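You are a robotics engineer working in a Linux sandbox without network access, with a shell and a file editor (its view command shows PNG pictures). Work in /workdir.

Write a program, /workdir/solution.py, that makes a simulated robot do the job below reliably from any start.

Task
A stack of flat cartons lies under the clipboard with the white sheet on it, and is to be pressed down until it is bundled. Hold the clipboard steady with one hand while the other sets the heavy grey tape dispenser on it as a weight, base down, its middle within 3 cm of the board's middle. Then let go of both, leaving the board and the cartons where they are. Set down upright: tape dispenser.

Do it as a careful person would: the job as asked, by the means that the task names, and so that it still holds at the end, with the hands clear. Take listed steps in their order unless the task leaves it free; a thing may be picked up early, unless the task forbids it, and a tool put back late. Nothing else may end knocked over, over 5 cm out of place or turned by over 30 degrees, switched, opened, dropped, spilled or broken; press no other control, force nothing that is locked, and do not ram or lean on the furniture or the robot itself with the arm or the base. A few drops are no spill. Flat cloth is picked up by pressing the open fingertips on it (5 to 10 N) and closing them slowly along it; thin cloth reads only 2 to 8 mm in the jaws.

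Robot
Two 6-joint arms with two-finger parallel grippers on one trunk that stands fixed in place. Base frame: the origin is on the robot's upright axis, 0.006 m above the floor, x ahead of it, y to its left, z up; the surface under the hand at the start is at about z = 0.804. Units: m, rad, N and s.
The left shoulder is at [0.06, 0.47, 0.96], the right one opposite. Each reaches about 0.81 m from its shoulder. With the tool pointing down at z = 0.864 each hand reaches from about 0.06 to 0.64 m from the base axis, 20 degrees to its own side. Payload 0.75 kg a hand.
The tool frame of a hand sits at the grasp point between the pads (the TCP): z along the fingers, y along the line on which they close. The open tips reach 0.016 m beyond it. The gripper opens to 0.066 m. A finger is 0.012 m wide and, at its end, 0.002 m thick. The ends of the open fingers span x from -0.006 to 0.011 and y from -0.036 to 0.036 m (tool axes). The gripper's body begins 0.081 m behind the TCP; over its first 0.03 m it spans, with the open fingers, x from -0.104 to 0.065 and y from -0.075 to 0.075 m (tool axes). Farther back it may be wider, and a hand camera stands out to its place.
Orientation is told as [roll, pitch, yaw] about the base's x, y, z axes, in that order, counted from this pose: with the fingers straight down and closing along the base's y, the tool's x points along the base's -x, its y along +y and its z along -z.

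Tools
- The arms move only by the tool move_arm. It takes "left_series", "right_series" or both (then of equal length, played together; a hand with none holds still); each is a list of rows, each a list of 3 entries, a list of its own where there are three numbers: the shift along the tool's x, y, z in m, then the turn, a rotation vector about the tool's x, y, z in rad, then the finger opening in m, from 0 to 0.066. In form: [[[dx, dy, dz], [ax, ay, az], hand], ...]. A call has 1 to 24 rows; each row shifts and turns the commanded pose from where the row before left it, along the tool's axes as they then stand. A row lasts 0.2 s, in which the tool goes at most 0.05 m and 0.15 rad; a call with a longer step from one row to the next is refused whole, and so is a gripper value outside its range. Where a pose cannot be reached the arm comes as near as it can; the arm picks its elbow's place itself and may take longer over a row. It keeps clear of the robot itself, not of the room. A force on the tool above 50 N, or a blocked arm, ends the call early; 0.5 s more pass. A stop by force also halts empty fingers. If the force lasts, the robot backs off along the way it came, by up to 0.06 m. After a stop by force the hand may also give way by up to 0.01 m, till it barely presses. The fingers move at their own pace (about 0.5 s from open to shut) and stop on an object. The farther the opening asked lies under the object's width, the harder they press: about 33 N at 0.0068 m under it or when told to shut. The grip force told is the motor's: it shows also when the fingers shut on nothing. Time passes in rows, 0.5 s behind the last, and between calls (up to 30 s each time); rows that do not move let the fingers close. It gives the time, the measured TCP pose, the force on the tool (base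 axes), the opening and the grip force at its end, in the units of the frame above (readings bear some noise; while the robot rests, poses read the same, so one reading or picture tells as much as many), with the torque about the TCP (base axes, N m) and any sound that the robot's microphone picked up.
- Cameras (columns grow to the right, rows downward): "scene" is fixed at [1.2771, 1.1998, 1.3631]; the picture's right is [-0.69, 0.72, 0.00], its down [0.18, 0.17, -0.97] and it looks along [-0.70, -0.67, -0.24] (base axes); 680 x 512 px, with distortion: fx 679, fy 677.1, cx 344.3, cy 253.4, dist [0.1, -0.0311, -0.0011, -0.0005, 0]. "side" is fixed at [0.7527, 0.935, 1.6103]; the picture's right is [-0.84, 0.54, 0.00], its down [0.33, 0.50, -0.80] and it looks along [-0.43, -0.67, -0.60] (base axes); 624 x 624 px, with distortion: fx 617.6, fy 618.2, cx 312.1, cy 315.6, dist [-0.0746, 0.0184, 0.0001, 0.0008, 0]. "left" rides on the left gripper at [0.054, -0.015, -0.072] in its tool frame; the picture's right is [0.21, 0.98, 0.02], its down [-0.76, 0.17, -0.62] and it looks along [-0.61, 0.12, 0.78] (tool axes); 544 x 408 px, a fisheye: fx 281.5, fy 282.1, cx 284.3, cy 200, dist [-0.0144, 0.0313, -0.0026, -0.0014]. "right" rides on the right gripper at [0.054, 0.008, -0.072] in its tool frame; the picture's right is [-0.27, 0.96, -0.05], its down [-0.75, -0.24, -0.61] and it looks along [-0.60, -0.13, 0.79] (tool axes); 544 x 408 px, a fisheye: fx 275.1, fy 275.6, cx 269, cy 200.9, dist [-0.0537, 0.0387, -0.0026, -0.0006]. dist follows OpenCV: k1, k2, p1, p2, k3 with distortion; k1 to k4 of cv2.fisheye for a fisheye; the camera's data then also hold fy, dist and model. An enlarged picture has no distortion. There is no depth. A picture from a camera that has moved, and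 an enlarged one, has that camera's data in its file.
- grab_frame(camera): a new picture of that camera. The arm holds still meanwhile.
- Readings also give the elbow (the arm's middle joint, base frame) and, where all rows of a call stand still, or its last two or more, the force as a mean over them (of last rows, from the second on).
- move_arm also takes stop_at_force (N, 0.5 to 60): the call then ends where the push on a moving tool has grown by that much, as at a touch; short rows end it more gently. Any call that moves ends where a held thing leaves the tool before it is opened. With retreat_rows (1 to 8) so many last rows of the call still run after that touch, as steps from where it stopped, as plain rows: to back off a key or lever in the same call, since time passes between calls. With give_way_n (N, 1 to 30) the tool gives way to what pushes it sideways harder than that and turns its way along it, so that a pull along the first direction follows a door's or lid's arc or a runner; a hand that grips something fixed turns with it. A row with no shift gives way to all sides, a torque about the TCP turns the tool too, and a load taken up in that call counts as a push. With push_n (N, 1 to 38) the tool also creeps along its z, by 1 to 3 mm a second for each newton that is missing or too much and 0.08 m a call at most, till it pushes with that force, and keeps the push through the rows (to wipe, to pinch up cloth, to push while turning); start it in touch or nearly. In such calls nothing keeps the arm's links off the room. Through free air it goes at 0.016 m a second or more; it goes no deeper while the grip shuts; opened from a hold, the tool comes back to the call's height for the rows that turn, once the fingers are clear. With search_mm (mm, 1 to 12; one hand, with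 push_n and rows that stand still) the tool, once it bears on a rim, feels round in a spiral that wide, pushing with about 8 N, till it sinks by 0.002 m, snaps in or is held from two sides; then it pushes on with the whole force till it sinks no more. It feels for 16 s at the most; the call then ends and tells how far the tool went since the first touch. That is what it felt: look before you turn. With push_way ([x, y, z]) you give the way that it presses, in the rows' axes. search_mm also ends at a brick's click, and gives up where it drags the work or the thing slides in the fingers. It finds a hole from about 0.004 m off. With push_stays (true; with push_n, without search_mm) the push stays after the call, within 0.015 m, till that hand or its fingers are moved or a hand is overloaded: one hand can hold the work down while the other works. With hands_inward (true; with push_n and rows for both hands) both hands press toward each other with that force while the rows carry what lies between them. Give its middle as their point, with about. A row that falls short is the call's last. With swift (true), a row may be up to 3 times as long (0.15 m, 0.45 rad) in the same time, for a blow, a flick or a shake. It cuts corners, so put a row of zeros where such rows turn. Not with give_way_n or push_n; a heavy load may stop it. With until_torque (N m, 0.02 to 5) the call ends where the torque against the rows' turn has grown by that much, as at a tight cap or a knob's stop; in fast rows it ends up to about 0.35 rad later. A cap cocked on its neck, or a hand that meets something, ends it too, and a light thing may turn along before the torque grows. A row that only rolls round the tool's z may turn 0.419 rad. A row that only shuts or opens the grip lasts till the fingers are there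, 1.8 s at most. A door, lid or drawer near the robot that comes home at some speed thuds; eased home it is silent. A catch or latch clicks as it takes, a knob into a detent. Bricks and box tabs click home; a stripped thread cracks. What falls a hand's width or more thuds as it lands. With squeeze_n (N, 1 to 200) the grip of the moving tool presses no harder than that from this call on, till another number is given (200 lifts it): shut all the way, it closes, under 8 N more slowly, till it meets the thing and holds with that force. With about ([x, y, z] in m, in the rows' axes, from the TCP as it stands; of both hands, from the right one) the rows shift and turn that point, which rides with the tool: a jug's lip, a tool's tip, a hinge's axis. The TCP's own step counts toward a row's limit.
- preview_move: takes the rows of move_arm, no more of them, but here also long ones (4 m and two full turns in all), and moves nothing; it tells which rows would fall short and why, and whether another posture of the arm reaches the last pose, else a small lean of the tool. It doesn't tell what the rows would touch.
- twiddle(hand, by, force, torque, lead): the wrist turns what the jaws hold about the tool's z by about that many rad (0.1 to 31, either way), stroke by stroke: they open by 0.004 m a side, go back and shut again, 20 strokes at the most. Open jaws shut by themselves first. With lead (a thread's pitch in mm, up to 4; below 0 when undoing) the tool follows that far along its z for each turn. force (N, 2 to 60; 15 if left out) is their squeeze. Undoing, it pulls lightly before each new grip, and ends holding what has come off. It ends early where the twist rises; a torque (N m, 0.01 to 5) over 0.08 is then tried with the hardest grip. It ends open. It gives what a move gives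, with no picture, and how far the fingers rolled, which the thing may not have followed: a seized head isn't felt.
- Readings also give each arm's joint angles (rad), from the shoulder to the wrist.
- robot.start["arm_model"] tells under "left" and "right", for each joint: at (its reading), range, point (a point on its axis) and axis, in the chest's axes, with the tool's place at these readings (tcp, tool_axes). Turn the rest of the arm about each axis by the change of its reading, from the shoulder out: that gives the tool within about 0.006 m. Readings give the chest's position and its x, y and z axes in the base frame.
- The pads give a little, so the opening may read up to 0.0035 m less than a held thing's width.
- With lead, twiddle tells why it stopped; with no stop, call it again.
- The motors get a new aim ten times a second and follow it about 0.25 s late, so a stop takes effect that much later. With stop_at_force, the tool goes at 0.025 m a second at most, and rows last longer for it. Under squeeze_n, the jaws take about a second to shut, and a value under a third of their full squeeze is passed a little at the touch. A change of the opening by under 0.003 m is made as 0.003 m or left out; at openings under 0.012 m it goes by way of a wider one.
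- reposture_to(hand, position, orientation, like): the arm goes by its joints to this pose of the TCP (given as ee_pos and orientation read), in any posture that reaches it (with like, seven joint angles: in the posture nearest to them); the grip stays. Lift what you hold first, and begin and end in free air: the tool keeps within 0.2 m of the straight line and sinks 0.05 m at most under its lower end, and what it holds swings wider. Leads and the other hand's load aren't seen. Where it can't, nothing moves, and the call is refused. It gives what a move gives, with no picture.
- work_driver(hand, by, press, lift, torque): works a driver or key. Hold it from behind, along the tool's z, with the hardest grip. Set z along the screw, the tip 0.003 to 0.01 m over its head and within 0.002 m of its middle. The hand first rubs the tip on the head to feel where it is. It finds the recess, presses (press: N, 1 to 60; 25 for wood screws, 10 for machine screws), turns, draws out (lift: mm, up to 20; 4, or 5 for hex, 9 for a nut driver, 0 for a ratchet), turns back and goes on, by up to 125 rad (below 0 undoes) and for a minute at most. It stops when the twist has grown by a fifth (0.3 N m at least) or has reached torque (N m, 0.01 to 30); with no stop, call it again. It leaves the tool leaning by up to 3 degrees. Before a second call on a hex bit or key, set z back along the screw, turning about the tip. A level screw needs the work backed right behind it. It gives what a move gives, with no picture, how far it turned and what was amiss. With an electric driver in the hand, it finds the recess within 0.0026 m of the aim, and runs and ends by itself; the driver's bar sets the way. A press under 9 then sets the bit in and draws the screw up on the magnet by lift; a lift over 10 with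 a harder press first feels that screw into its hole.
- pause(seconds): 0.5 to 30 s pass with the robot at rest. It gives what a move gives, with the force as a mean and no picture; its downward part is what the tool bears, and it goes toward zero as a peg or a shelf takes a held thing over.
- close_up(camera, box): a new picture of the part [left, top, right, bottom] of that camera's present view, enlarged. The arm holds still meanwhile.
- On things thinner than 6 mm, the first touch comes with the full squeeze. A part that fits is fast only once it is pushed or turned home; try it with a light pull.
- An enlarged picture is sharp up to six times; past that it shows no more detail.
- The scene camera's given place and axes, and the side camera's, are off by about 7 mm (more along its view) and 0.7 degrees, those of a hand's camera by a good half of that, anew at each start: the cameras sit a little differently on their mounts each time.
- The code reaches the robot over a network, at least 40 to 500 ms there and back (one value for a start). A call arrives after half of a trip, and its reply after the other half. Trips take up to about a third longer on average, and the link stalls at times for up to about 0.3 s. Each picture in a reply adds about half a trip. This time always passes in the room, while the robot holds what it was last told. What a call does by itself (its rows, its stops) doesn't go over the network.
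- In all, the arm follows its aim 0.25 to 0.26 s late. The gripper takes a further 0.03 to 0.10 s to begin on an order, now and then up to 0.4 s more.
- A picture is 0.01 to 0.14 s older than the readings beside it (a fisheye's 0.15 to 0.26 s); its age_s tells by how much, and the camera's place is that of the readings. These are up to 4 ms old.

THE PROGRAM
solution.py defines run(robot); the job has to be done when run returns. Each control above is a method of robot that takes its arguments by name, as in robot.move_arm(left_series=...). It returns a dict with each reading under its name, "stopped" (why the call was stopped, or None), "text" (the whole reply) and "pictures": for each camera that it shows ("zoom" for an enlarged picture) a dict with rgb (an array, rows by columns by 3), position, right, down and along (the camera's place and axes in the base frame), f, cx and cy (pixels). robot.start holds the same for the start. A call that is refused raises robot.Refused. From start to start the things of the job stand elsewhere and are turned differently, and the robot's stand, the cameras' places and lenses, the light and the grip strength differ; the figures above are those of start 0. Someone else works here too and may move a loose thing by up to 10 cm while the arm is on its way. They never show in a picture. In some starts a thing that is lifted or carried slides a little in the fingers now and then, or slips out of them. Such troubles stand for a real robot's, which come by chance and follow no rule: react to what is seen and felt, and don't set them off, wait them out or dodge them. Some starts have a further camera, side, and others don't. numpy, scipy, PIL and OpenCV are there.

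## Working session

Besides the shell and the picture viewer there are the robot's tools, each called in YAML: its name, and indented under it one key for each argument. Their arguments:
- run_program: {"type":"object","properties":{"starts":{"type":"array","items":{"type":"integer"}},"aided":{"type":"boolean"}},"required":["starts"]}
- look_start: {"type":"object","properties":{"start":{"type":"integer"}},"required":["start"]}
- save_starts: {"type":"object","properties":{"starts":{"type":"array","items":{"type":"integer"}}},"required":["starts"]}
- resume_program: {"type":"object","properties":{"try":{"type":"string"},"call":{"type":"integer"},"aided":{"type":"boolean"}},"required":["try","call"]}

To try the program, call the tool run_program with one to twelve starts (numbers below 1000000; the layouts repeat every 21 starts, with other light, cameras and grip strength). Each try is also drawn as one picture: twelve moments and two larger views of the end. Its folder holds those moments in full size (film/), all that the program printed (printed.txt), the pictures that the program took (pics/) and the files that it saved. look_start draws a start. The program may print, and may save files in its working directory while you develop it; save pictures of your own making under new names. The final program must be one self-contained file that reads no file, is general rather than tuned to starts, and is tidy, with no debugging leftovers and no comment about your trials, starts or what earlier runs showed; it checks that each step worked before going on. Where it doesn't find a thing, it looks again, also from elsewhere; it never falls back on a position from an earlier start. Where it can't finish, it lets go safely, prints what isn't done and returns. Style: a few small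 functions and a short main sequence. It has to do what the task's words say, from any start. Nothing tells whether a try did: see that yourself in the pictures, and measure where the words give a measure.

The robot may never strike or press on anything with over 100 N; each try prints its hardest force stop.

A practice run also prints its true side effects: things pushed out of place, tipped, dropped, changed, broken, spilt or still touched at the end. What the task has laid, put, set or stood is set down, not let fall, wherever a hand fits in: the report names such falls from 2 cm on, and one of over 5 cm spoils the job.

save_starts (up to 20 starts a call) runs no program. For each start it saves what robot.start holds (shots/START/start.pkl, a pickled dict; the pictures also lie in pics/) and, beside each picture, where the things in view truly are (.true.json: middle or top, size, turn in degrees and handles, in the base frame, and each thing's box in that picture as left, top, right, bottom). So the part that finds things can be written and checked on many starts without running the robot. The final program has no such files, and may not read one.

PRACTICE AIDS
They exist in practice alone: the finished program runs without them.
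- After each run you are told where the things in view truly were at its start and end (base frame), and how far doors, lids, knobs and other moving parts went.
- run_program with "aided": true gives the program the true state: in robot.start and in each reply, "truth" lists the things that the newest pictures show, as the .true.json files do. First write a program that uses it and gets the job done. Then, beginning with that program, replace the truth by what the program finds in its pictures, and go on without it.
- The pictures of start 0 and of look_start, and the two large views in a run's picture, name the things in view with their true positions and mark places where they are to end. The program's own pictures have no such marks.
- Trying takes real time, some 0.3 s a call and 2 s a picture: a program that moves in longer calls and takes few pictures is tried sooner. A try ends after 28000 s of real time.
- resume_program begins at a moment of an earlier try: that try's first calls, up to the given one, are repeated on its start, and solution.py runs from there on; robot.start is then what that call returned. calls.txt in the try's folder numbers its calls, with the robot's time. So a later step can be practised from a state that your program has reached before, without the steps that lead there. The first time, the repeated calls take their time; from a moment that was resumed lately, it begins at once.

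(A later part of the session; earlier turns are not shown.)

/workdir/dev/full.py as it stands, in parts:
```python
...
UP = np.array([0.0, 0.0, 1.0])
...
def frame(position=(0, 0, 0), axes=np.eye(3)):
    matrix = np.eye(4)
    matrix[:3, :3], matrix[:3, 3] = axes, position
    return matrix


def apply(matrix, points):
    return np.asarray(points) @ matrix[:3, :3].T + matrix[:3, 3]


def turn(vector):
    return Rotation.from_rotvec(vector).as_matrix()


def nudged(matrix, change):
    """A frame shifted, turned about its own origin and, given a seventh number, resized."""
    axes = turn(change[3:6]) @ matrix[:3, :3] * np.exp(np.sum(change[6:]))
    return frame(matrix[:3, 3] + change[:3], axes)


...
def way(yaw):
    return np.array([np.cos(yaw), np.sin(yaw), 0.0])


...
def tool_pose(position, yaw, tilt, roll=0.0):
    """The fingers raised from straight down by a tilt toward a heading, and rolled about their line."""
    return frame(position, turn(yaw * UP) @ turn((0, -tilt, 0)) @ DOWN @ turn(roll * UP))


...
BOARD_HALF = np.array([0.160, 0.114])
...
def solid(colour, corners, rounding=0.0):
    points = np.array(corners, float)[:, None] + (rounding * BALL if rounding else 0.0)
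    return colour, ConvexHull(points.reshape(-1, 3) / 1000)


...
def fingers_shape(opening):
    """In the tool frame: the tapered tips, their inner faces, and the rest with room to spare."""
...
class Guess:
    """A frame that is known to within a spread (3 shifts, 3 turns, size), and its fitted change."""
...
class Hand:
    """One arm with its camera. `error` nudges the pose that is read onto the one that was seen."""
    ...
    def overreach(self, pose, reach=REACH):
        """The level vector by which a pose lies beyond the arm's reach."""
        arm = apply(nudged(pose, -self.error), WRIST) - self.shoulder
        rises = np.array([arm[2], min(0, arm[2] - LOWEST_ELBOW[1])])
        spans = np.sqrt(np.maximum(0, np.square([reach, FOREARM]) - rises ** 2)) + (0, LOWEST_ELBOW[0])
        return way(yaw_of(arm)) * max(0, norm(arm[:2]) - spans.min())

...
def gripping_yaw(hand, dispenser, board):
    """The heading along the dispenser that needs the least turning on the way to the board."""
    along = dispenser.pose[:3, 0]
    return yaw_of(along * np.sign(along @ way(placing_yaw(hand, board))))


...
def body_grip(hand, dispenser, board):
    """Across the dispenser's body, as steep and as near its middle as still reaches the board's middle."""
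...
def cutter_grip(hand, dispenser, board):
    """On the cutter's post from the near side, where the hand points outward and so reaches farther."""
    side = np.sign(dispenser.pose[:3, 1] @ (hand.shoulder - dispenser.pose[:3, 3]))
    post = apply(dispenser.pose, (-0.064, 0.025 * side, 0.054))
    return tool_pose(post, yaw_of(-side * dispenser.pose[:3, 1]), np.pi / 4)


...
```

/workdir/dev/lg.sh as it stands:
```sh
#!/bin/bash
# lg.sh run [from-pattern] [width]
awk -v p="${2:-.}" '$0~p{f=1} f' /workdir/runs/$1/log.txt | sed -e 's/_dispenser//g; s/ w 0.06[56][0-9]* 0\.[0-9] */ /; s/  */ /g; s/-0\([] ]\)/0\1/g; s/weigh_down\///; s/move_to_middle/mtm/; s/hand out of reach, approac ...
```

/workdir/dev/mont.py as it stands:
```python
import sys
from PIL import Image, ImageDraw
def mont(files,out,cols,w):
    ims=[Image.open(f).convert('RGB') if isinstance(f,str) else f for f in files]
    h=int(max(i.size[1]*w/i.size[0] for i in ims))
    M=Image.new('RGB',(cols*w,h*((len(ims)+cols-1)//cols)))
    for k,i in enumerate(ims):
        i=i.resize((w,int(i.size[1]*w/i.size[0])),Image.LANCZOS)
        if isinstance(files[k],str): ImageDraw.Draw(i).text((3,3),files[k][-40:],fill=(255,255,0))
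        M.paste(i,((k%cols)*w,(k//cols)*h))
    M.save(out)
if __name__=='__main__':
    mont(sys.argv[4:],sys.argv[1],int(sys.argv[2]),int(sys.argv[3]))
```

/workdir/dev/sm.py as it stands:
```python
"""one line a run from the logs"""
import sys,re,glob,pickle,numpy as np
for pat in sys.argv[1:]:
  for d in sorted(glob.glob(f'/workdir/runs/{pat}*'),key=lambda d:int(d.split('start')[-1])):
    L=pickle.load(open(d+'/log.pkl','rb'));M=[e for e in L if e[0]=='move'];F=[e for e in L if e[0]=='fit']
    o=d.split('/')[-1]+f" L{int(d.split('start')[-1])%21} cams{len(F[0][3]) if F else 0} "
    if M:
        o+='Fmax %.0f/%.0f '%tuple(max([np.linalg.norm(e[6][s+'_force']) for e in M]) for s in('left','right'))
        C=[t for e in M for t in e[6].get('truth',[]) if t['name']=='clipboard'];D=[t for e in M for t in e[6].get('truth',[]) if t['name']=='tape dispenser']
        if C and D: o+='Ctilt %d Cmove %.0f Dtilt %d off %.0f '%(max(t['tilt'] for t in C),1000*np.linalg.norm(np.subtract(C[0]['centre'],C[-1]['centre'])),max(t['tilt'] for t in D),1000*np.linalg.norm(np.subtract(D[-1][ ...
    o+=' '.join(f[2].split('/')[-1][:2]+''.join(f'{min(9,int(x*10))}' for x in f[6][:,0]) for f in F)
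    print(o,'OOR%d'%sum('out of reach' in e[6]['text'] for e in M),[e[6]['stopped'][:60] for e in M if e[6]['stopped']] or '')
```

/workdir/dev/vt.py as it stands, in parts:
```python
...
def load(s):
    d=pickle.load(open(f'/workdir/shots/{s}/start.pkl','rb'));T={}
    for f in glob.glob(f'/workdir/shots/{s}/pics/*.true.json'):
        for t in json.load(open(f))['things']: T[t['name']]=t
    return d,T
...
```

resume_program:
  try: "016_start36"
  call: 163
  aided: true

```text
start 36: the program ran to its end; ended at 560 s after 94 calls; force stops 0; side effects: none; picture: runs/018_start36/film.png
truly, at the start (base frame, m): tape dispenser middle [0.551, 0.149, 0.753], turned -106.0 degrees; clipboard middle [0.525, -0.114, 0.814], turned 174.0 degrees; puzzle box middle [0.525, -0.114, 0.752], turned 174.0 degrees; left mouse button middle [0.51, -0.356, 0.738], slid to -0.0 (shut 0.0, open 0.001); computer mouse middle [0.488, -0.37, 0.735], turned -90.0 degrees; mouse wheel middle [0.514, -0.37, 0.74], turned to 0.0 degrees (shut 0.0, open 360.0); blue screen cloth middle [0.428, 0.319, 0.722], its own corners [[0.511, 0.388, 0.722], [0.363, 0.401, 0.721], [0.35, 0.255, 0.721], [0.496, 0.241, 0.721]], 100% lying open; right mouse button middle [0.511, -0.384, 0.739], slid to -0.0 (shut 0.0, open 0.001); second binder clip lever middle [0.443, -0.49, 0.741], turned to -0.0 degrees (shut 0.0, open 38.0); binder clip middle [0.443, -0.484, 0.731], turned 0.0 degrees; black dish middle [0.462, -0.491, 0.739], turned 174.0 degrees; first binder clip lever middle [0.482, -0.492, 0.741], turned to -0.0 degrees (shut 0.0, open 38.0); red jar lid middle [0.711, 0.242, 0.813], turned -116.0 degrees; top desk drawer middle [0.513, 0.045, 0.591],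 slid to 0.0 (shut 0.0, open 0.367)
truly, at the end (base frame, m): tape dispenser middle [0.516, -0.105, 0.844], turned -52.0 degrees; clipboard middle [0.517, -0.105, 0.814], turned 179.0 degrees; computer mouse middle [0.488, -0.37, 0.735], turned -90.0 degrees; left mouse button middle [0.51, -0.356, 0.738], slid to -0.0 (shut 0.0, open 0.001); puzzle box middle [0.518, -0.109, 0.752], turned 176.0 degrees; second binder clip lever middle [0.443, -0.49, 0.741], turned to -0.0 degrees (shut 0.0, open 38.0); black dish middle [0.462, -0.491, 0.739], turned 174.0 degrees; first binder clip lever middle [0.482, -0.492, 0.741], turned to -0.0 degrees (shut 0.0, open 38.0); binder clip middle [0.483, -0.498, 0.731], turned -178.0 degrees; keyboard esc key middle [0.204, -0.414, 0.655], slid to -0.0 (shut 0.0, open 0.003); keyboard tick key middle [0.181, -0.411, 0.654], slid to -0.0 (shut 0.0, open 0.003); keyboard f one key middle [0.199, -0.451, 0.655], slid to -0.0 (shut 0.0, open 0.003); keyboard one key middle [0.178, -0.429, 0.654], slid to -0.0 (shut 0.0, open 0.003); keyboard tab key middle [0.162, -0.413, 0.652], slid to -0.0 (shut 0.0, open 0.003); keyboard f two key middle [0.197, -0.469, 0.655], slid to -0.0 (shut 0.0, open 0.003); keyboard two key middle [0.175, -0.447, 0.654], slid to -0.0 (shut 0.0, open 0.003)
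truly, parts that move: left mouse button slides from 0 (shut) to 1 (open) mm: -0 at the start, -0 to -0 on the way, -0 at the end; mouse wheel turns from 0 (shut) to 360 (open) degrees: 0 at the start, 0 to 0 on the way, 0 at the end; right mouse button slides from 0 (shut) to 1 (open) mm: -0 at the start, -0 to -0 on the way, -0 at the end; second binder clip lever turns from 0 (shut) to 38 (open) degrees: -0 at the start, -0 to -0 on the way, -0 at the end; first binder clip lever turns from 0 (shut) to 38 (open) degrees: -0 at the start, -0 to -0 on the way, -0 at the end; top desk drawer slides from 0 (shut) to 367 (open) mm: 0 at the start, 0 to 0 on the way, 0 at the end; telephone flash key slides from 0 (shut) to 2 (open) mm: -0 at the start, -0 to -0 on the way, -0 at the end; telephone hash key slides from 0 (shut) to 2 (open) mm: -0 at the start, -0 to -0 on the way, -0 at the end
Done: the dispenser stands 2 mm from the board's middle.
```

```bash
cd /workdir && dev/lg.sh 018_start36 'pinch_board/grip' 210 | head -46; python dev/sm.py 018; cat dev/rl.py | tail -22
```

```text
15 399s r hold_board/pinch_board/grip by [0 0 0] at [417.9 -237.1 812.3] lag [-3 -1 -5] F [-3 -3 7] w 0.0038 17.4 
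16 401s l locate by [7 -3 -96] at [526.1 143.4 906.5] miss[2.0 -2.8 22.8][-0.5 -1.6 0.0] lag [2 -3 23] F [-1 0 5] 
17 402s l locate by [-2 3 -23] at [526.1 145.8 884.9] miss[2.0 -0.4 1.2][0.0 -0.2 0.1] lag [4 -3 24] F [-2 1 4] 
 FIT 18 locate [0.92 0.97] views [-3.9 4.4 -0.8][-0.3 -0.1 -1.2] things [557.0 62.3 723.7]y-102.4 t0.0 s0.966 [512.2 -101.2 816.4]y-90.4 t0.0 s0.966 
22 421s l draw_nearer/grasp by [24 -22 -33] at [547.5 129.7 848.3] miss[0.8 1.8 -2.5][-5.2 -8.6 -4.2] lag [5 -1 22] F [-7 7 6] C[517 -105 814] y179.0 t0
 FIT 23 draw_nearer/grasp [0.79] views [-0.8 -1.5 8.3][0.4 -0.4 -0.4] things [565.9 79.3 723.7]y-99.8 t0.0 s0.966 
24 426s l draw_nearer/grasp by [6 16 -36] at [551.3 142.8 820.0] miss[-1.3 -1.6 -0.8][0.4 -0.7 0.9] lag [4 -3 21] F [-14 12 4] 
 FIT 25 draw_nearer/grasp [0.76] views [0.3 0.1 3.2][1.1 1.1 0.1] things [562.8 78.3 723.7]y-100.7 t0.0 s0.966 
26 429s l draw_nearer/grasp by [-1 1 -7] at [555.0 140.9 820.9] miss[4.5 -2.6 5.1][-0.2 -0.2 -0.1] lag [8 -5 26] F [3 -4 5] 
27 430s l draw_nearer/grasp by [-4 3 -10] at [551.0 144.6 810.5] miss[0.5 1.1 -0.3][-0.2 0.0 0.1] lag [9 -4 26] F [0 1 3] 
28 432s l draw_nearer/grasp by [0 -1 -5] at [549.9 146.1 802.8] miss[-0.6 2.6 -3.0][0.4 0.3 0.2] lag [8 -2 23] F [-4 4 6] 
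29 433s l draw_nearer/grasp by [1 -3 -3] at [550.4 145.0 798.9] miss[-0.1 1.5 -0.9][0.1 -0.0 -0.1] lag [8 0 22] F [-6 6 7] 
30 434s l draw_nearer/grasp by [0 -1 -11] at [549.7 144.7 786.1] miss[-0.8 1.2 -1.7][0.4 0.2 0.0] lag [7 1 20] F [-12 8 8] 
31 436s l draw_nearer/grasp by [1 -1 -10] at [552.2 141.4 778.5] miss[1.7 -2.1 2.7][-0.4 -0.1 -0.2] lag [9 -1 23] F [-7 5 8] 
32 437s l draw_nearer/grasp/grip by [0 0 0] at [553.7 144.3 776.5] lag [10 2 21] F [-5 6 7] w 0.0157 32.9 T[561 55 753] y-102.0 t0
34 443s l draw_nearer by [-36 79 0] at [513.4 206.8 769.5] miss[-4.6 -16.7 -7.0][-0.7 -0.3 -2.4] lag [5 -15 14] F [11 -15 -1] w 0.0157 32.7 T[533 116 753] y-99.0 t0 C[517 -105 813] y179.0 t0
35 444s l draw_nearer/loosen/grip by [0 0 0] at [514.8 213.7 767.8] lag [7 -8 12] F [8 -8 -5] w 0.0299 1.2 C[517 -105 814] y179.0 t0
36 448s l let_go by [0 0 100] at [510.9 220.6 859.5] miss[-3.9 6.9 -8.3][0.5 0.6 0.9] lag [3 -1 4] F [10 -6 -8] w 0.0296 0.1 T[532 121 753] y-99.0 t0
37 449s l let_go by [4 -7 8] at [512.1 217.9 863.5] miss[-2.7 4.2 -4.3][0.7 0.8 0.5] lag [0 3 -1] F [-1 2 -8] w 0.0296 0.1 
38 450s l let_go/grip by [0 0 0] at [512.8 217.5 864.8] lag [1 2 1] F [3 -2 -7] 
40 458s l locate by [23 -9 19] at [538.2 205.1 900.6] miss[2.0 -3.4 17.0][7.9 -3.2 3.0] lag [3 -1 18] F [-25 12 -4] 
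 FIT 41 locate [0.91 0.97] views [-0.3 2.0 -8.4][-1.2 -0.3 0.2] things [525.7 126.5 723.7]y-98.3 t0.0 s0.966 [512.2 -101.2 816.4]y-90.4 t0.0 s0.966 
43 469s l mtm/grasp by [-10 -68 -64] at [528.5 136.3 829.3] miss[0.9 -3.1 1.0][2.6 2.7 -6.0] lag [4 -4 19] F [-23 6 5] 
 FIT 44 mtm/grasp [0.81] views [-1.2 -0.3 -11.5][-0.9 -1.8 -0.0] things [539.2 129.7 723.7]y-98.4 t0.0 s0.966 
45 472s l mtm/grasp by [14 6 -20] at [543.9 141.5 803.0] miss[2.8 -1.1 4.7][-1.5 -0.8 -0.9] lag [7 -5 23] F [6 -2 5] 
 FIT 46 mtm/grasp [0.87] views [-0.0 -0.2 -0.1][0.6 0.7 0.0] things [540.1 131.6 723.7]y-98.5 t0.0 s0.966 
47 476s l mtm/grasp by [-2 3 -10] at [541.7 144.3 792.8] miss[-0.3 -0.1 -0.5][-0.0 0.1 0.4] lag [6 -5 23] F [8 -2 2] 
48 477s l mtm/grasp by [0 0 -5] at [540.5 145.3 784.2] miss[-1.5 0.9 -4.1][0.2 0.5 0.4] lag [5 -4 19] F [-17 4 6] 
49 478s l mtm/grasp by [1 -1 -1] at [542.7 144.3 784.4] miss[0.7 -0.1 1.1][0.1 0.1 -0.0] lag [6 -4 20] F [-22 6 6] 
50 479s l mtm/grasp by [-1 0 -7] at [540.9 145.1 777.0] miss[-1.1 0.7 -0.3][0.2 0.1 -0.4] lag [5 -4 20] F [-20 6 8] 
51 481s l mtm/grasp by [1 -1 -12] at [541.8 144.1 766.5] miss[-0.2 -0.3 1.2][-0.2 0.3 -0.3] lag [4 -4 21] F [-19 6 7] 
52 482s l mtm/grasp by [0 0 -13] at [544.4 144.0 753.6] miss[2.4 -0.4 0.3][-0.2 -0.5 0.1] lag [7 -4 21] F [-11 4 6] 
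53 484s l igh_down/mtm/grasp/grip by [0 0 0] at [544.1 143.7 753.4] lag [6 -5 21] F [-17 4 8] w 0.0557 32.9 T[533 121 753] y-99.0 t0
54 486s l igh_down/mtm/lift/carry by [-16 23 3] at [528.7 162.9 751.0] miss[0.3 -4.2 -5.4][-1.2 -0.1 0.3] lag [7 -9 16] F [22 -10 -2] w 0.0557 32.5 T[517 137 753] y-94.0 t0 C[517 -105 813] y179.0 t0
55 487s l igh_down/mtm/lift/carry by [0 4 5] at [524.7 166.9 750.8] miss[-3.7 -0.2 -5.6][0.2 0.0 -0.4] lag [3 -9 10] F [15 -8 -3] w 0.0557 32.6 T[513 142 753] y-95.0 t0 C[517 -105 814] y179.0 t0
57 496s l igh_down/mtm/lift/carry by [4 0 130] at [523.4 176.5 857.1] miss[-5.0 9.4 -24.0][2.1 1.9 0.6] lag [-2 0 -14] F [12 -5 -16] w 0.0557 33.3 T[516 152 853] y-93.0 t3
58 498s l igh_down/mtm/lift/carry by [5 -9 24] at [526.7 170.9 876.4] miss[-1.7 3.8 -4.7][0.6 1.0 0.1] lag [-4 4 -19] F [-1 0 -17] w 0.0557 33.1 T[519 146 873] y-93.0 t1
59 499s l igh_down/mtm/lift/carry by [2 -4 5] at [527.9 166.8 881.1] miss[-0.5 -0.3 -0.0][-0.2 0.3 -0.3] lag [-4 3 -19] F [0 1 -15] w 0.0557 33.5 T[520 142 877] y-94.0 t0
 FIT 61 n/mtm/lift/look_at_load [0.88 0.81 1.00 1.00] views [-0.8 1.1 0.8][-0.2 0.1 -0.1] [-0.0 1.3 2.6][-0.2 -0.1 0.0] things [515.4 144.7 849.0]y-93.3 t0.9 s0.966 [512.2 -101.2 816.4]y-90.4 t0.0 s0.966 
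63 511s l mtm/carry by [-21 -244 3] at [512.9 -76.9 905.6] miss[6.3 -0.2 21.9][-1.2 -7.3 -0.4] lag [2 3 3] F [-11 24 -1] w 0.0557 33.7 T[516 -107 913] y-52.0 t9
 FIT 65 h_down/mtm/look_at_load [0.79 0.89 0.95 0.98] views [1.1 -0.1 -2.0][0.1 0.1 0.0] [-0.6 1.3 -2.0][-0.1 0.1 -0.0] things [515.6 -102.3 884.2]y-51.9 t9.2 s0.966 [512.2 -101.2 816.4]y-90.4 t0.0 s0.966 T[515
66 519s l mtm/set_down by [0 2 -7] at [510.1 -76.7 898.9] lag [-1 2 4] F [-22 23 -5] w 0.0557 33.1 T[515 -104 903] y-51.0 t1
67 521s l mtm/set_down by [3 1 -7] at [512.8 -76.3 893.9] lag [-1 1 6] F [-9 10 -2] w 0.0557 33.4 T[517 -104 898] y-51.0 t1
68 522s l mtm/set_down by [0 1 -7] at [514.6 -77.2 891.3] lag [1 -1 10] F [4 -6 2] w 0.0557 32.8 T[518 -105 896] y-52.0 t1
69 523s l mtm/set_down by [-2 2 -7] at [514.4 -74.8 883.3] lag [2 0 9] F [2 -2 0] w 0.0557 32.7 T[518 -103 888] y-51.0 t0
70 524s l mtm/set_down by [-1 -1 -7] at [513.3 -74.2 876.8] lag [3 1 9] F [5 -5 1] w 0.0557 32.9 T[517 -102 882] y-51.0 t0
018_start36 L15 cams4 Fmax 32/19 Ctilt 0 Cmove 1 Dtilt 9 off 1 su9999 pi999 pi9 lo9 gr7 gr7 lo9 gr8 gr8 lo88 lo78 lo7 7 OOR0 
    for e in pickle.load(open(f'/workdir/runs/{run}/log.pkl','rb')):
        if e[0]=='fit':
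            V=[]
            for pic,m,p in e[3]:
                v=View(pic,p[0],(0,0),m,shp(p[3]));v.spread=p[1];v.change=p[2].copy();V.append(v)
            yield dict(n=e[1],where=e[2],views=V,things=[gs(p) for p in e[4]],hiding=[gs(p) for p in e[5]],shares=e[6],truth=e[7],search=e[8])
def draw(view,things,text='',hiding=()):
    im=(255*(view.picture['rgb']/255.)**0.6).astype('uint8').copy()
    for t in things:
        o=Outline(view,t,[*things,*hiding],(1,2,3))
        for p,c in zip(o.pixels(),o.colours): cv2.circle(im,tuple(np.round(p).astype(int)),1,[(0,0,0),(255,0,0),(255,0,255),(0,255,0)][c],-1)
    cv2.putText(im,text,(5,24),0,.7,(255,255,0),2)
    return Image.fromarray(im)
if __name__=='__main__':
    ims=[]
    for a in sys.argv[3:]:
        run,pat,*idx=a.split(':')
        for f in fits(run):
            if pat in f['where'] or pat==str(f['n']):
                ims+=[draw(v,f['things'],f"{run[9:]} #{f['n']} {s}",f['hiding']) for i,(v,s) in enumerate(zip(f['views'],f['shares'])) if not idx or str(i) in idx[0]]
    mont(ims,'/workdir/dev/a.png',int(sys.argv[1]),int(sys.argv[2]))
def fixed_view(picture): return View(picture, camera_of(picture), (0.007, 0.012))
```

resume_program:
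  try: "016_start38"
  call: 206
  aided: true

```text
start 38: the program ran to its end; ended at 818 s after 151 calls; force stops 0; side effects: none; picture: runs/019_start38/film.png
truly, at the start (base frame, m): tape dispenser middle [0.587, 0.156, 0.831], turned -102.0 degrees; clipboard middle [0.539, -0.061, 0.897], turned -177.0 degrees; puzzle box middle [0.539, -0.061, 0.83], turned -177.0 degrees; coiled handset cord middle [0.468, 0.539, 0.808]; computer mouse middle [0.558, -0.35, 0.812], turned -109.0 degrees; left mouse button middle [0.586, -0.344, 0.816], slid to -0.0 (shut 0.0, open 0.001); mouse wheel middle [0.584, -0.359, 0.817], turned to 0.0 degrees (shut 0.0, open 360.0); right mouse button middle [0.576, -0.373, 0.816], slid to -0.0 (shut 0.0, open 0.001); stereo disc lid middle [0.586, 0.988, 0.889], turned to -0.0 degrees (shut 0.0, open 100.0); music disc middle [0.586, 0.997, 0.878], turned -147.0 degrees; telephone handset middle [0.668, 0.571, 0.852], turned -87.0 degrees; keyboard esc key middle [0.243, -0.435, 0.725], slid to -0.0 (shut 0.0, open 0.004); blue screen cloth middle [0.365, 0.388, 0.797], its own corners [[0.444, 0.476, 0.798], [0.283, 0.466, 0.797], [0.292, 0.307, 0.797], [0.451, 0.316, 0.797]], 100% lying open; keyboard tick key middle [0.217, -0.435, 0.724], slid to -0.0 (shut 0.0, open 0.004); telephone redial key middle [0.62, 0.5, 0.831], slid to -0.0 (shut 0.0, open 0.002)
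truly, at the end (base frame, m): tape dispenser middle [0.496, -0.042, 0.93], turned -48.0 degrees; clipboard middle [0.499, -0.042, 0.897], turned -161.0 degrees; computer mouse middle [0.558, -0.35, 0.812], turned -109.0 degrees; left mouse button middle [0.586, -0.344, 0.816], slid to -0.0 (shut 0.0, open 0.001); mouse wheel middle [0.584, -0.359, 0.817], turned to 0.0 degrees (shut 0.0, open 360.0); right mouse button middle [0.576, -0.373, 0.816], slid to -0.0 (shut 0.0, open 0.001); puzzle box middle [0.538, -0.062, 0.83], turned -177.0 degrees; second binder clip lever middle [0.511, -0.478, 0.819], turned to -0.0 degrees (shut 0.0, open 38.0); binder clip middle [0.51, -0.472, 0.808], turned 9.0 degrees; black dish middle [0.532, -0.476, 0.816], turned -177.0 degrees; first binder clip lever middle [0.554, -0.474, 0.819], turned to -0.0 degrees (shut 0.0, open 38.0); binder clip middle [0.555, -0.48, 0.808], turned -169.0 degrees; keyboard esc key middle [0.243, -0.435, 0.725], slid to -0.0 (shut 0.0, open 0.004); keyboard tick key middle [0.217, -0.435, 0.724], slid to -0.0 (shut 0.0, open 0.004); keyboard f one key middle [0.243, -0.475, 0.725], slid to -0.0 (shut 0.0, open 0.004); keyboard one key middle [0.217, -0.455, 0.724], slid to -0.0 (shut 0.0, open 0.004)
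truly, parts that move: left mouse button slides from 0 (shut) to 1 (open) mm: -0 at the start, -0 to -0 on the way, -0 at the end; mouse wheel turns from 0 (shut) to 360 (open) degrees: 0 at the start, 0 to 0 on the way, 0 at the end; right mouse button slides from 0 (shut) to 1 (open) mm: -0 at the start, -0 to -0 on the way, -0 at the end; stereo disc lid turns from 0 (shut) to 100 (open) degrees: -0 at the start, -0 to -0 on the way, -0 at the end; keyboard esc key slides from 0 (shut) to 4 (open) mm: -0 at the start, -0 to -0 on the way, -0 at the end; keyboard tick key slides from 0 (shut) to 4 (open) mm: -0 at the start, -0 to -0 on the way, -0 at the end; telephone redial key slides from 0 (shut) to 2 (open) mm: -0 at the start, -0 to -0 on the way, -0 at the end; keyboard f one key slides from 0 (shut) to 4 (open) mm: -0 at the start, -0 to -0 on the way, -0 at the end
Starting over: the fingers did not get round the dispenser
Starting over: stopped in row 21 (left hand): the held thing left the tool; the commanded pose is now the measured one
Done: the dispenser stands 2 mm from the board's middle.
```

```bash
cd /workdir && dev/lg.sh 019_start38 'pinch_board/grip' 215 | grep -v 'let_go' | head -72; python dev/sm.py 019; cd dev; python rl.py 4 400 018_start36:draw 019_start38:draw
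```

```text
32 547s r hold_board/pinch_board/grip by [0 0 0] at [440.9 -208.2 893.9] lag [-3 -2 -6] F [-5 -4 5] w 0.0045 14.5 C[506 -45 898] y-164.0 t1
34 556s l locate by [233 -494 -143] at [554.1 240.4 959.3] miss[-2.0 2.6 3.3][-1.3 0.1 0.7] lag [-1 3 -7] F [-22 9 -5] 
 FIT 35 locate [0.80 0.98] views [-6.8 5.6 3.4][-2.2 -0.2 -2.4] things [643.5 141.2 796.0]y-89.7 t0.0 s1.048 [497.8 -38.3 896.6]y-74.2 t0.0 s1.048 
39 576s l draw_nearer/grasp by [70 -38 -35] at [615.7 207.9 925.3] miss[-1.2 -0.3 -2.3][-2.0 2.7 -0.4] lag [-2 2 -10] F [-14 9 1] 
 FIT 40 draw_nearer/grasp [0.92] views [0.2 0.4 -3.7][2.2 1.8 0.1] things [640.8 136.3 796.0]y-90.3 t0.0 s1.048 
41 579s l draw_nearer/grasp by [-1 -5 -24] at [616.7 203.5 903.9] miss[1.7 -0.0 6.3][-0.6 -0.6 0.3] lag [0 2 -3] F [2 -1 6] 
 FIT 42 draw_nearer/grasp [0.85] views [0.1 0.2 -2.0][-0.4 -0.8 0.0] things [640.1 133.9 796.0]y-89.8 t0.0 s1.048 
43 583s l draw_nearer/grasp by [-3 -3 -9] at [611.7 201.3 888.7] miss[-2.0 0.3 -3.9][0.1 0.1 -0.3] lag [-2 3 -7] F [-15 12 1] 
44 584s l draw_nearer/grasp by [2 0 -1] at [612.8 200.1 887.0] miss[-0.9 -0.9 -0.6][0.1 0.1 -0.3] lag [-3 2 -8] F [-15 11 3] 
45 585s l draw_nearer/grasp by [1 1 -4] at [613.9 200.5 882.0] miss[0.2 -0.5 -0.6][0.0 0.4 0.3] lag [-3 1 -8] F [-14 10 3] 
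46 586s l draw_nearer/grasp by [0 0 -5] at [615.2 199.3 880.1] miss[1.5 -1.7 3.5][-0.5 -0.7 -0.0] lag [-1 0 -5] F [0 -2 6] 
47 588s l draw_nearer/grasp by [-1 2 -16] at [616.2 199.3 876.9] miss[2.5 -1.7 12.3][-1.0 -1.2 0.5] lag [1 -2 7] F [2 -2 11] C[507 -45 897] y-164.0 t1
48 590s l draw_nearer/grasp by [-2 2 -24] at [618.3 199.0 872.0] miss[4.6 -2.0 19.4][-1.8 -1.4 0.6] lag [6 -4 27] F [-6 2 21] C[509 -45 897] y-164.0 t2
53 606s l locate by [-73 36 -14] at [548.3 233.2 987.5] miss[1.1 0.4 31.5][-4.0 1.6 1.5] lag [-1 0 -7] F [-20 8 -5] 
54 607s l locate by [-1 0 -32] at [548.1 233.4 957.7] miss[0.9 0.6 1.7][-0.0 -0.2 -0.6] lag [0 0 -5] F [-2 1 2] 
 FIT 55 locate [0.85 0.99] views [6.6 -7.3 5.6][-1.3 -1.3 -1.3] things [650.4 132.9 796.0]y-91.0 t0.0 s1.048 [497.8 -38.3 896.6]y-74.2 t0.0 s1.048 
59 626s l draw_nearer/grasp by [71 -26 -36] at [623.8 202.0 924.9] miss[-1.5 1.6 -2.6][-2.9 2.1 -1.0] lag [-2 2 -8] F [-16 12 1] C[504 -43 899] y-163.0 t2
 FIT 60 draw_nearer/grasp [0.91] views [0.4 0.3 -3.5][1.8 2.1 0.2] things [646.1 129.2 796.0]y-91.6 t0.0 s1.048 
61 630s l draw_nearer/grasp by [-2 -5 -24] at [622.5 196.3 901.3] miss[0.8 -0.6 3.7][-0.3 -0.8 0.2] lag [-1 1 -4] F [2 -1 7] 
 FIT 62 draw_nearer/grasp [0.84] views [0.1 0.2 -1.5][-0.4 -0.8 0.0] things [645.5 126.8 796.0]y-91.1 t0.0 s1.048 
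63 633s l draw_nearer/grasp by [-2 -2 -7] at [619.3 195.5 888.7] miss[-1.4 1.1 -3.8][0.2 0.3 -0.1] lag [-2 3 -8] F [-15 12 2] 
64 634s l draw_nearer/grasp by [1 -1 -1] at [619.9 194.2 886.8] miss[-0.8 -0.2 -0.7][0.1 0.3 -0.0] lag [-3 2 -9] F [-14 12 3] 
65 635s l draw_nearer/grasp by [1 0 -4] at [621.8 194.0 884.4] miss[1.1 -0.4 1.9][-0.1 -0.2 0.2] lag [-2 2 -7] F [-9 6 4] 
66 637s l draw_nearer/grasp by [-1 0 -8] at [622.6 193.3 879.9] miss[1.9 -1.1 3.4][-0.3 -0.5 0.1] lag [0 1 -4] F [1 -1 6] 
67 638s l draw_nearer/grasp by [-2 1 -15] at [622.0 193.5 873.0] miss[1.3 -0.9 8.5][-1.2 -0.9 0.4] lag [1 0 5] F [-1 3 8] C[504 -43 898] y-163.0 t2
68 640s l draw_nearer/grasp by [-1 1 -20] at [622.7 197.1 855.5] miss[2.0 2.7 3.0][-0.3 -0.3 0.7] lag [3 3 8] F [-5 5 11] C[503 -43 898] y-162.0 t2
69 642s l draw_nearer/grasp/grip by [0 0 0] at [620.9 196.7 849.2] lag [1 2 1] F [-9 8 7] w 0.0171 22.5 C[501 -42 898] y-161.0 t2
71 650s l draw_nearer by [-55 45 0] at [566.5 226.8 849.5] miss[1.1 -15.4 0.3][-0.4 -0.6 -2.3] lag [2 -13 2] F [19 -16 4] w 0.0171 22.8 T[614 178 831] y-72.0 t0 C[498 -41 898] y-160.0 t2
72 652s l draw_nearer/loosen/grip by [0 0 0] at [566.8 226.6 849.8] lag [2 -13 2] F [-2 1 1] w 0.0311 0.0 ["left : row 1 (row 1: the arm can't take that pose from this posture; short by 0.0 m and 0.052 rad)"] 
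77 666s l locate by [1 6 3] at [568.7 233.0 974.9] miss[-0.4 -1.8 19.0][-1.6 -3.7 -0.6] lag [-8 4 -7] F [-22 8 -5] 
 FIT 78 locate [0.90 1.00] views [17.6 -4.1 7.4][-1.0 -1.2 -2.6] things [629.6 172.4 796.0]y-76.1 t0.0 s1.048 [497.8 -38.3 896.6]y-74.2 t0.0 s1.048 
79 672s l mtm/grasp by [42 -52 -86] at [627.2 173.4 896.1] miss[-1.2 -3.8 0.2][0.6 2.9 -1.7] lag [-9 0 -7] F [-21 7 1] 
 FIT 80 mtm/grasp [0.84] views [0.1 -0.1 0.8][-0.5 -0.6 0.0] things [628.6 174.0 796.0]y-76.8 t0.0 s1.048 
81 676s l mtm/grasp by [0 6 -31] at [630.5 177.3 867.9] miss[3.0 -1.6 2.0][-1.0 -0.2 0.0] lag [-6 -2 -5] F [5 -2 5] 
 FIT 82 mtm/grasp [0.77] views [0.1 0.1 -0.5][0.0 -0.3 0.0] things [627.9 173.0 796.0]y-77.0 t0.0 s1.048 
83 680s l mtm/grasp by [-4 1 -6] at [628.2 180.0 860.9] miss[1.4 2.2 -0.0][-0.1 -0.2 0.4] lag [-5 0 -5] F [5 -1 4] 
84 681s l mtm/grasp by [-1 -2 -5] at [626.7 178.7 855.4] miss[-0.1 0.9 -0.5][0.2 -0.0 0.2] lag [-5 1 -5] F [-19 6 2] 
85 682s l mtm/grasp by [0 -1 -4] at [625.7 177.7 850.6] miss[-1.1 -0.1 -0.3][0.4 0.4 0.0] lag [-6 1 -6] F [-19 7 4] 
86 684s l mtm/grasp by [1 0 -6] at [627.1 175.8 847.4] miss[0.3 -2.0 2.5][-0.2 -0.2 -0.3] lag [-6 -1 -3] F [-10 3 4] 
87 685s l mtm/grasp by [0 2 -14] at [627.4 176.8 833.3] miss[0.6 -1.0 0.4][-0.1 -0.4 -0.2] lag [-5 -2 -3] F [-7 2 4] 
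88 687s l mtm/grasp by [-1 1 -12] at [626.5 177.9 819.5] miss[-0.3 0.1 -1.4][0.1 0.3 -0.2] lag [-5 -2 -4] F [-8 3 6] 
89 688s l igh_down/mtm/grasp/grip by [0 0 0] at [626.4 177.7 819.4] lag [-6 -2 -4] F [6 0 6] w 0.0608 23.0 T[613 181 831] y-72.0 t0
91 695s l igh_down/mtm/lift/carry by [-17 59 3] at [606.5 215.7 819.0] miss[-3.0 -21.1 -3.4][-1.2 0.0 -2.9] lag [-9 -23 -8] F [13 -14 0] w 0.0608 23.1 T[595 219 831] y-60.0 t0 C[497 -41 899] y-160.0 t2
92 697s l igh_down/mtm/lift/carry by [3 21 3] at [609.2 236.2 819.2] miss[-0.3 -0.6 -3.2][-0.3 0.6 0.1] lag [-9 -24 -11] F [16 -15 -1] w 0.0608 22.9 T[598 239 831] y-57.0 t0
93 702s l igh_down/mtm/lift/carry by [0 1 136] at [607.4 260.5 873.4] miss[-2.1 23.7 -81.6][1.4 2.9 2.6] lag [0 0 0] F [0 0 0] w 0.0196 22.7 stopped in row 21 (left hand): the held thing left the tool;  T[591 267 83
94 706s l set_down by [2 -24 -7] at [611.2 245.8 871.2] lag [2 10 5] F [-11 8 6] w 0.0196 22.4 T[596 253 831] y-55.0 t0
95 707s l set_down by [-2 -10 -7] at [613.0 242.7 871.0] lag [6 16 12] F [-15 15 12] w 0.0196 22.7 T[598 250 831] y-55.0 t0
96 709s l set_down by [-4 -7 -7] at [614.4 239.3 870.8] lag [11 19 18] F [-10 16 14] w 0.0196 22.6 T[599 247 831] y-55.0 t0
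97 711s l set_down/loosen/grip by [0 0 0] at [614.3 239.4 871.1] lag [11 19 19] F [0 0 0] w 0.0336 0.0 
101 721s l locate by [-26 52 -17] at [587.8 290.4 980.8] miss[-0.2 3.0 24.9][-0.1 -4.4 -0.4] lag [-1 2 4] F [-20 7 -5] 
102 722s l locate by [0 -3 -25] at [588.5 286.7 957.2] miss[0.5 -0.7 1.3][0.7 -0.3 -0.2] lag [0 1 6] F [-21 6 -4] 
 FIT 103 locate [0.95 0.00] views [0.2 -0.3 -2.5][-0.3 0.7 -0.1] things [615.2 238.7 796.0]y-59.2 t0.0 s1.048 [497.8 -38.3 896.6]y-74.2 t0.0 s1.048 
104 729s l mtm/grasp by [24 -43 -59] at [615.3 240.7 898.3] miss[2.7 -2.3 2.3][-1.2 2.1 -1.0] lag [2 -1 8] F [4 -2 5] 
 FIT 105 mtm/grasp [0.78] views [0.1 -0.1 1.7][0.7 -0.4 0.1] things [614.6 239.9 796.0]y-60.0 t0.0 s1.048 
106 732s l mtm/grasp by [-3 4 -34] at [612.5 244.8 866.9] miss[0.4 0.6 1.0][-0.3 -0.0 0.4] lag [3 0 9] F [3 -1 6] 
 FIT 107 mtm/grasp [0.82] views [0.0 0.1 -0.6][0.3 0.2 0.0] things [614.3 238.4 796.0]y-60.4 t0.0 s1.048 
108 736s l mtm/grasp by [-1 -2 -5] at [611.7 244.1 861.0] miss[-0.1 1.4 0.0][0.0 0.1 0.2] lag [3 1 9] F [0 1 5] 
109 737s l mtm/grasp by [0 -1 -5] at [611.9 242.7 855.4] miss[0.1 -0.0 -0.6][-0.1 -0.2 -0.0] lag [3 1 8] F [3 0 6] 
110 738s l mtm/grasp by [0 0 -4] at [611.4 242.9 849.7] miss[-0.4 0.2 -1.3][0.0 0.2 -0.0] lag [2 1 7] F [-9 3 5] 
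111 740s l mtm/grasp by [0 0 -5] at [611.5 242.9 844.3] miss[-0.3 0.2 -0.7][0.2 0.2 -0.1] lag [2 1 7] F [-10 3 5] 
112 741s l mtm/grasp by [0 0 -11] at [613.7 241.6 835.6] miss[1.9 -1.1 2.6][-0.2 -0.2 -0.2] lag [4 0 9] F [-1 2 6] 
113 743s l mtm/grasp by [-2 1 -15] at [612.2 242.4 821.0] miss[0.4 -0.3 0.0][-0.0 0.0 0.1] lag [4 0 9] F [3 1 6] 
114 744s l igh_down/mtm/grasp/grip by [0 0 0] at [611.8 241.9 820.8] lag [4 0 9] F [-5 3 7] w 0.0605 22.7 
115 746s l igh_down/mtm/lift/carry by [1 8 3] at [611.8 242.2 820.8] miss[-1.4 -7.2 -3.0][0.1 -0.1 -1.4] lag [2 -8 6] F [14 -4 3] w 0.0605 22.9 T[599 248 831] y-55.0 t0
116 747s l igh_down/mtm/lift/carry by [1 7 3] at [610.8 243.7 820.9] miss[-2.4 -5.7 -2.9][0.1 -0.1 -0.6] lag [0 -13 3] F [19 -12 0] w 0.0608 22.9 T[598 249 831] y-54.0 t0
118 756s l igh_down/mtm/lift/carry by [2 6 136] at [608.6 264.4 917.7] miss[-4.6 15.0 -38.7][1.7 4.2 1.5] lag [-5 2 -36] F [3 -2 -17] w 0.0605 23.3 T[595 269 928] y-52.0 t3
119 760s l igh_down/mtm/lift/carry by [5 -15 39] at [617.6 252.2 954.9] miss[4.4 2.8 -1.5][0.1 0.4 0.5] lag [0 4 -37] F [4 -2 -16] w 0.0605 22.8 T[603 257 966] y-53.0 t3
120 761s l igh_down/mtm/lift/carry by [-4 -3 2] at [614.8 248.6 961.3] miss[1.6 -0.8 4.9][-0.5 -0.6 -0.2] lag [1 4 -32] F [26 -6 -7] w 0.0605 22.8 T[600 254 972] y-54.0 t3
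121 762s l igh_down/mtm/lift/carry by [-2 1 -5] at [613.4 248.5 959.3] miss[0.2 -0.9 2.9][-0.4 -0.4 0.1] lag [1 3 -30] F [24 -5 -7] w 0.0605 23.1 T[599 254 970] y-54.0 t3
 FIT 123 n/mtm/lift/look_at_load [0.73 0.79 0.84 0.89] views [14.7 -2.6 -12.8][-0.8 -1.4 -0.1] [-6.6 -8.2 13.0][-1.0 -1.6 -1.0] things [610.4 248.8 933.8]y-55.8 t4.1 s1.048 [497.8 -38.3 896.6]y-74.2 t0.0 s1.048 
125 776s l mtm/carry by [-111 -288 -2] at [502.2 -38.7 977.6] miss[0.2 0.9 20.7][0.7 -2.9 0.0] lag [2 4 -9] F [-21 28 -12] w 0.0605 23.1 T[488 -34 985] y-48.0 t3
 FIT 127 h_down/mtm/look_at_load [0.76 0.76 0.77 0.75] views [4.3 -4.8 2.3][0.2 -0.9 -0.6] [0.8 -0.2 4.2][-0.2 -0.2 -0.3] things [491.8 -30.4 951.6]y-49.3 t2.9 s1.048 [497.8 -38.3 896.6]y-74.2 t0.0 s1.048 
019_start38 L17 cams10 Fmax 40/16 Ctilt 2 Cmove 8 Dtilt 3 off 3 su0099999999 pi999 pi9 lo7 gr9 gr8 lo8 gr9 gr8 lo8 gr8 gr7 lo9 gr7 gr8 lo77 lo77 lo7 8 OOR1 ['stopped in row 21 (left hand): the held thing left the tool;']
```

View /workdir/dev/a.png

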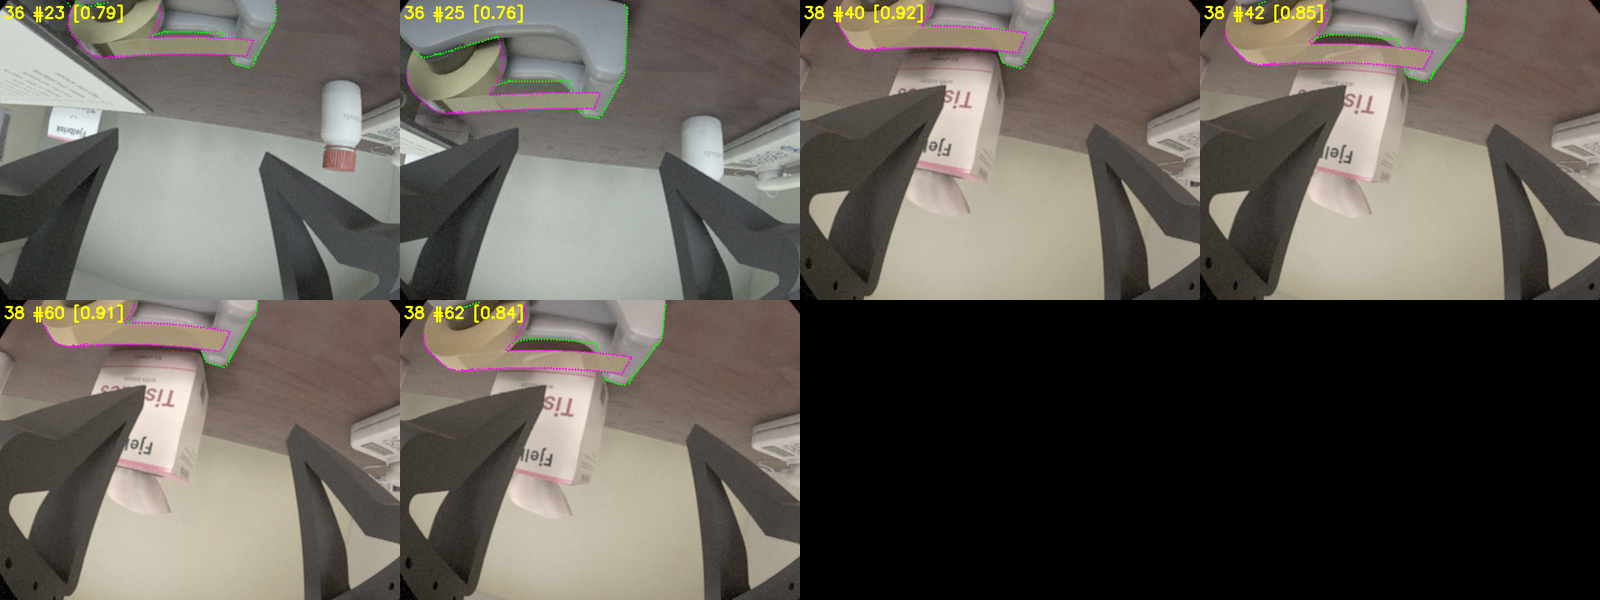

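```bash
cd /workdir/dev && cat > t13.py <<'E'
import glob,json,sys
from full import *
np.set_printoptions(precision=3,suppress=True,linewidth=200)
def truth(s):
    T={}
    for f in glob.glob(f'../shots/{s}/pics/*.true.json')+glob.glob(f'../shots/{s}/*.true.json'):
        j=json.load(open(f))
        for t in (j if isinstance(j,list) else j.get('things',[])): T[t['name']]=t
    return T
h=Hand.__new__(Hand);h.shoulder=np.array([.06,.47,.96]);h.error=np.zeros(6)
def pts(opening):
    P=[]
    for c,hull in fingers_shape(opening)+[solid(1,list(itertools.product((-25,25),(-75,75),(-81,-111))))]:
        v=hull.points
        P+=[a+(b-a)*t for a in v for b in v for t in (0,.2,.4)]
    return np.unique(np.round(P,4),axis=0)
PT={o:pts(o) for o in (.066,.04)}
def clear(pose,o,b):
    p=apply(inv(b.pose)@pose,PT[o]);p=p[p[:,2]<.003]
    return np.min(np.max(abs(p[:,:2])-BOARD_HALF,axis=1))
def rect(t,c=None,y=None): return ((tuple(1000*np.array((c if c is not None else t['centre'])[:2]))),tuple(1000*np.array(t['size'][:2])+4),y if y is not None else t['yaw'])
def samples(n=300):
  rng=np.random.default_rng(0)
  for s in range(21):
    if s==13: continue
    T=truth(s);C,D=T['clipboard'],T['tape dispenser'];k=C['size'][1]/.32
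    desk=D['centre'][2]-.036*k
    b=Guess(frame((*C['centre'][:2],desk+.096*k),k*turn(np.radians(C['yaw']+90)*UP)))
    m=0
    while m<n:
        c=np.array(D['centre'])+rng.uniform(.06,.1)*way(rng.uniform(0,7));y=D['yaw']+rng.uniform(-14,14)
        if any(cv2.rotatedRectangleIntersection(rect(D,c,y),rect(t))[0] for nme,t in T.items() if nme not in('clipboard','tape dispenser') and 'size' in t and 'centre' in t and 'yaw' in t and desk-.005<t['centre'][2]<desk+.12): continue
        m+=1
        yield s,b,Guess(frame((*c[:2],desk),k*turn(np.radians(y)*UP)))
if __name__=='__main__':
    T=truth(13);print({k:(T[k]['centre'],T[k]['yaw'],T[k]['size']) for k in('clipboard','tape dispenser')})
    R=[]
    for s,b,d in samples():
        ok=lambda g,o:(not h.overreach(g).any()) and clear(g,o,b)>.003
        g=body_grip(h,d,b);yaw=gripping_yaw(h,d,b)
        end=tool_pose(apply(d.pose,(-.06,0,.036)),yaw,np.radians(58))
        cut=lambda a:nudged(cutter_grip(h,d,b),np.r_[0,0,0,0,0,-np.radians(a)])
        R.append([s,not h.overreach(g).any(),ok(g,.066),ok(end,.066),ok(cut(0),.066),ok(cut(0),.04),ok(cut(15),.04),ok(cut(30),.04)])
    R=np.array(R);B=R[:,1:]>0
    print('reach,body,end,cut66,cut40,cut15,cut30',B.mean(0))
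    print('reach but not clear',(B[:,0]&~B[:,1]).mean())
    print('left after body+X',[(~B[:,1]&~B[:,i]).mean().round(3) for i in range(2,7)])
    print('left after body+end+X',[(~B[:,1]&~B[:,2]&~B[:,i]).mean().round(3) for i in range(3,7)])
E
python t13.py
```

```text
{'clipboard': ([0.38, 0.878, 0.866], -93.0, [0.235, 0.329, 0.019]), 'tape dispenser': ([0.039, 0.99, 0.802], -17.0, [0.154, 0.06, 0.074])}
reach,body,end,cut66,cut40,cut15,cut30 [0.791 0.739 0.748 0.962 0.967 0.989 0.996]
reach but not clear 0.052
left after body+X [np.float64(0.209), np.float64(0.03), np.float64(0.026), np.float64(0.01), np.float64(0.004)]
left after body+end+X [np.float64(0.015), np.float64(0.014), np.float64(0.004), np.float64(0.002)]
```

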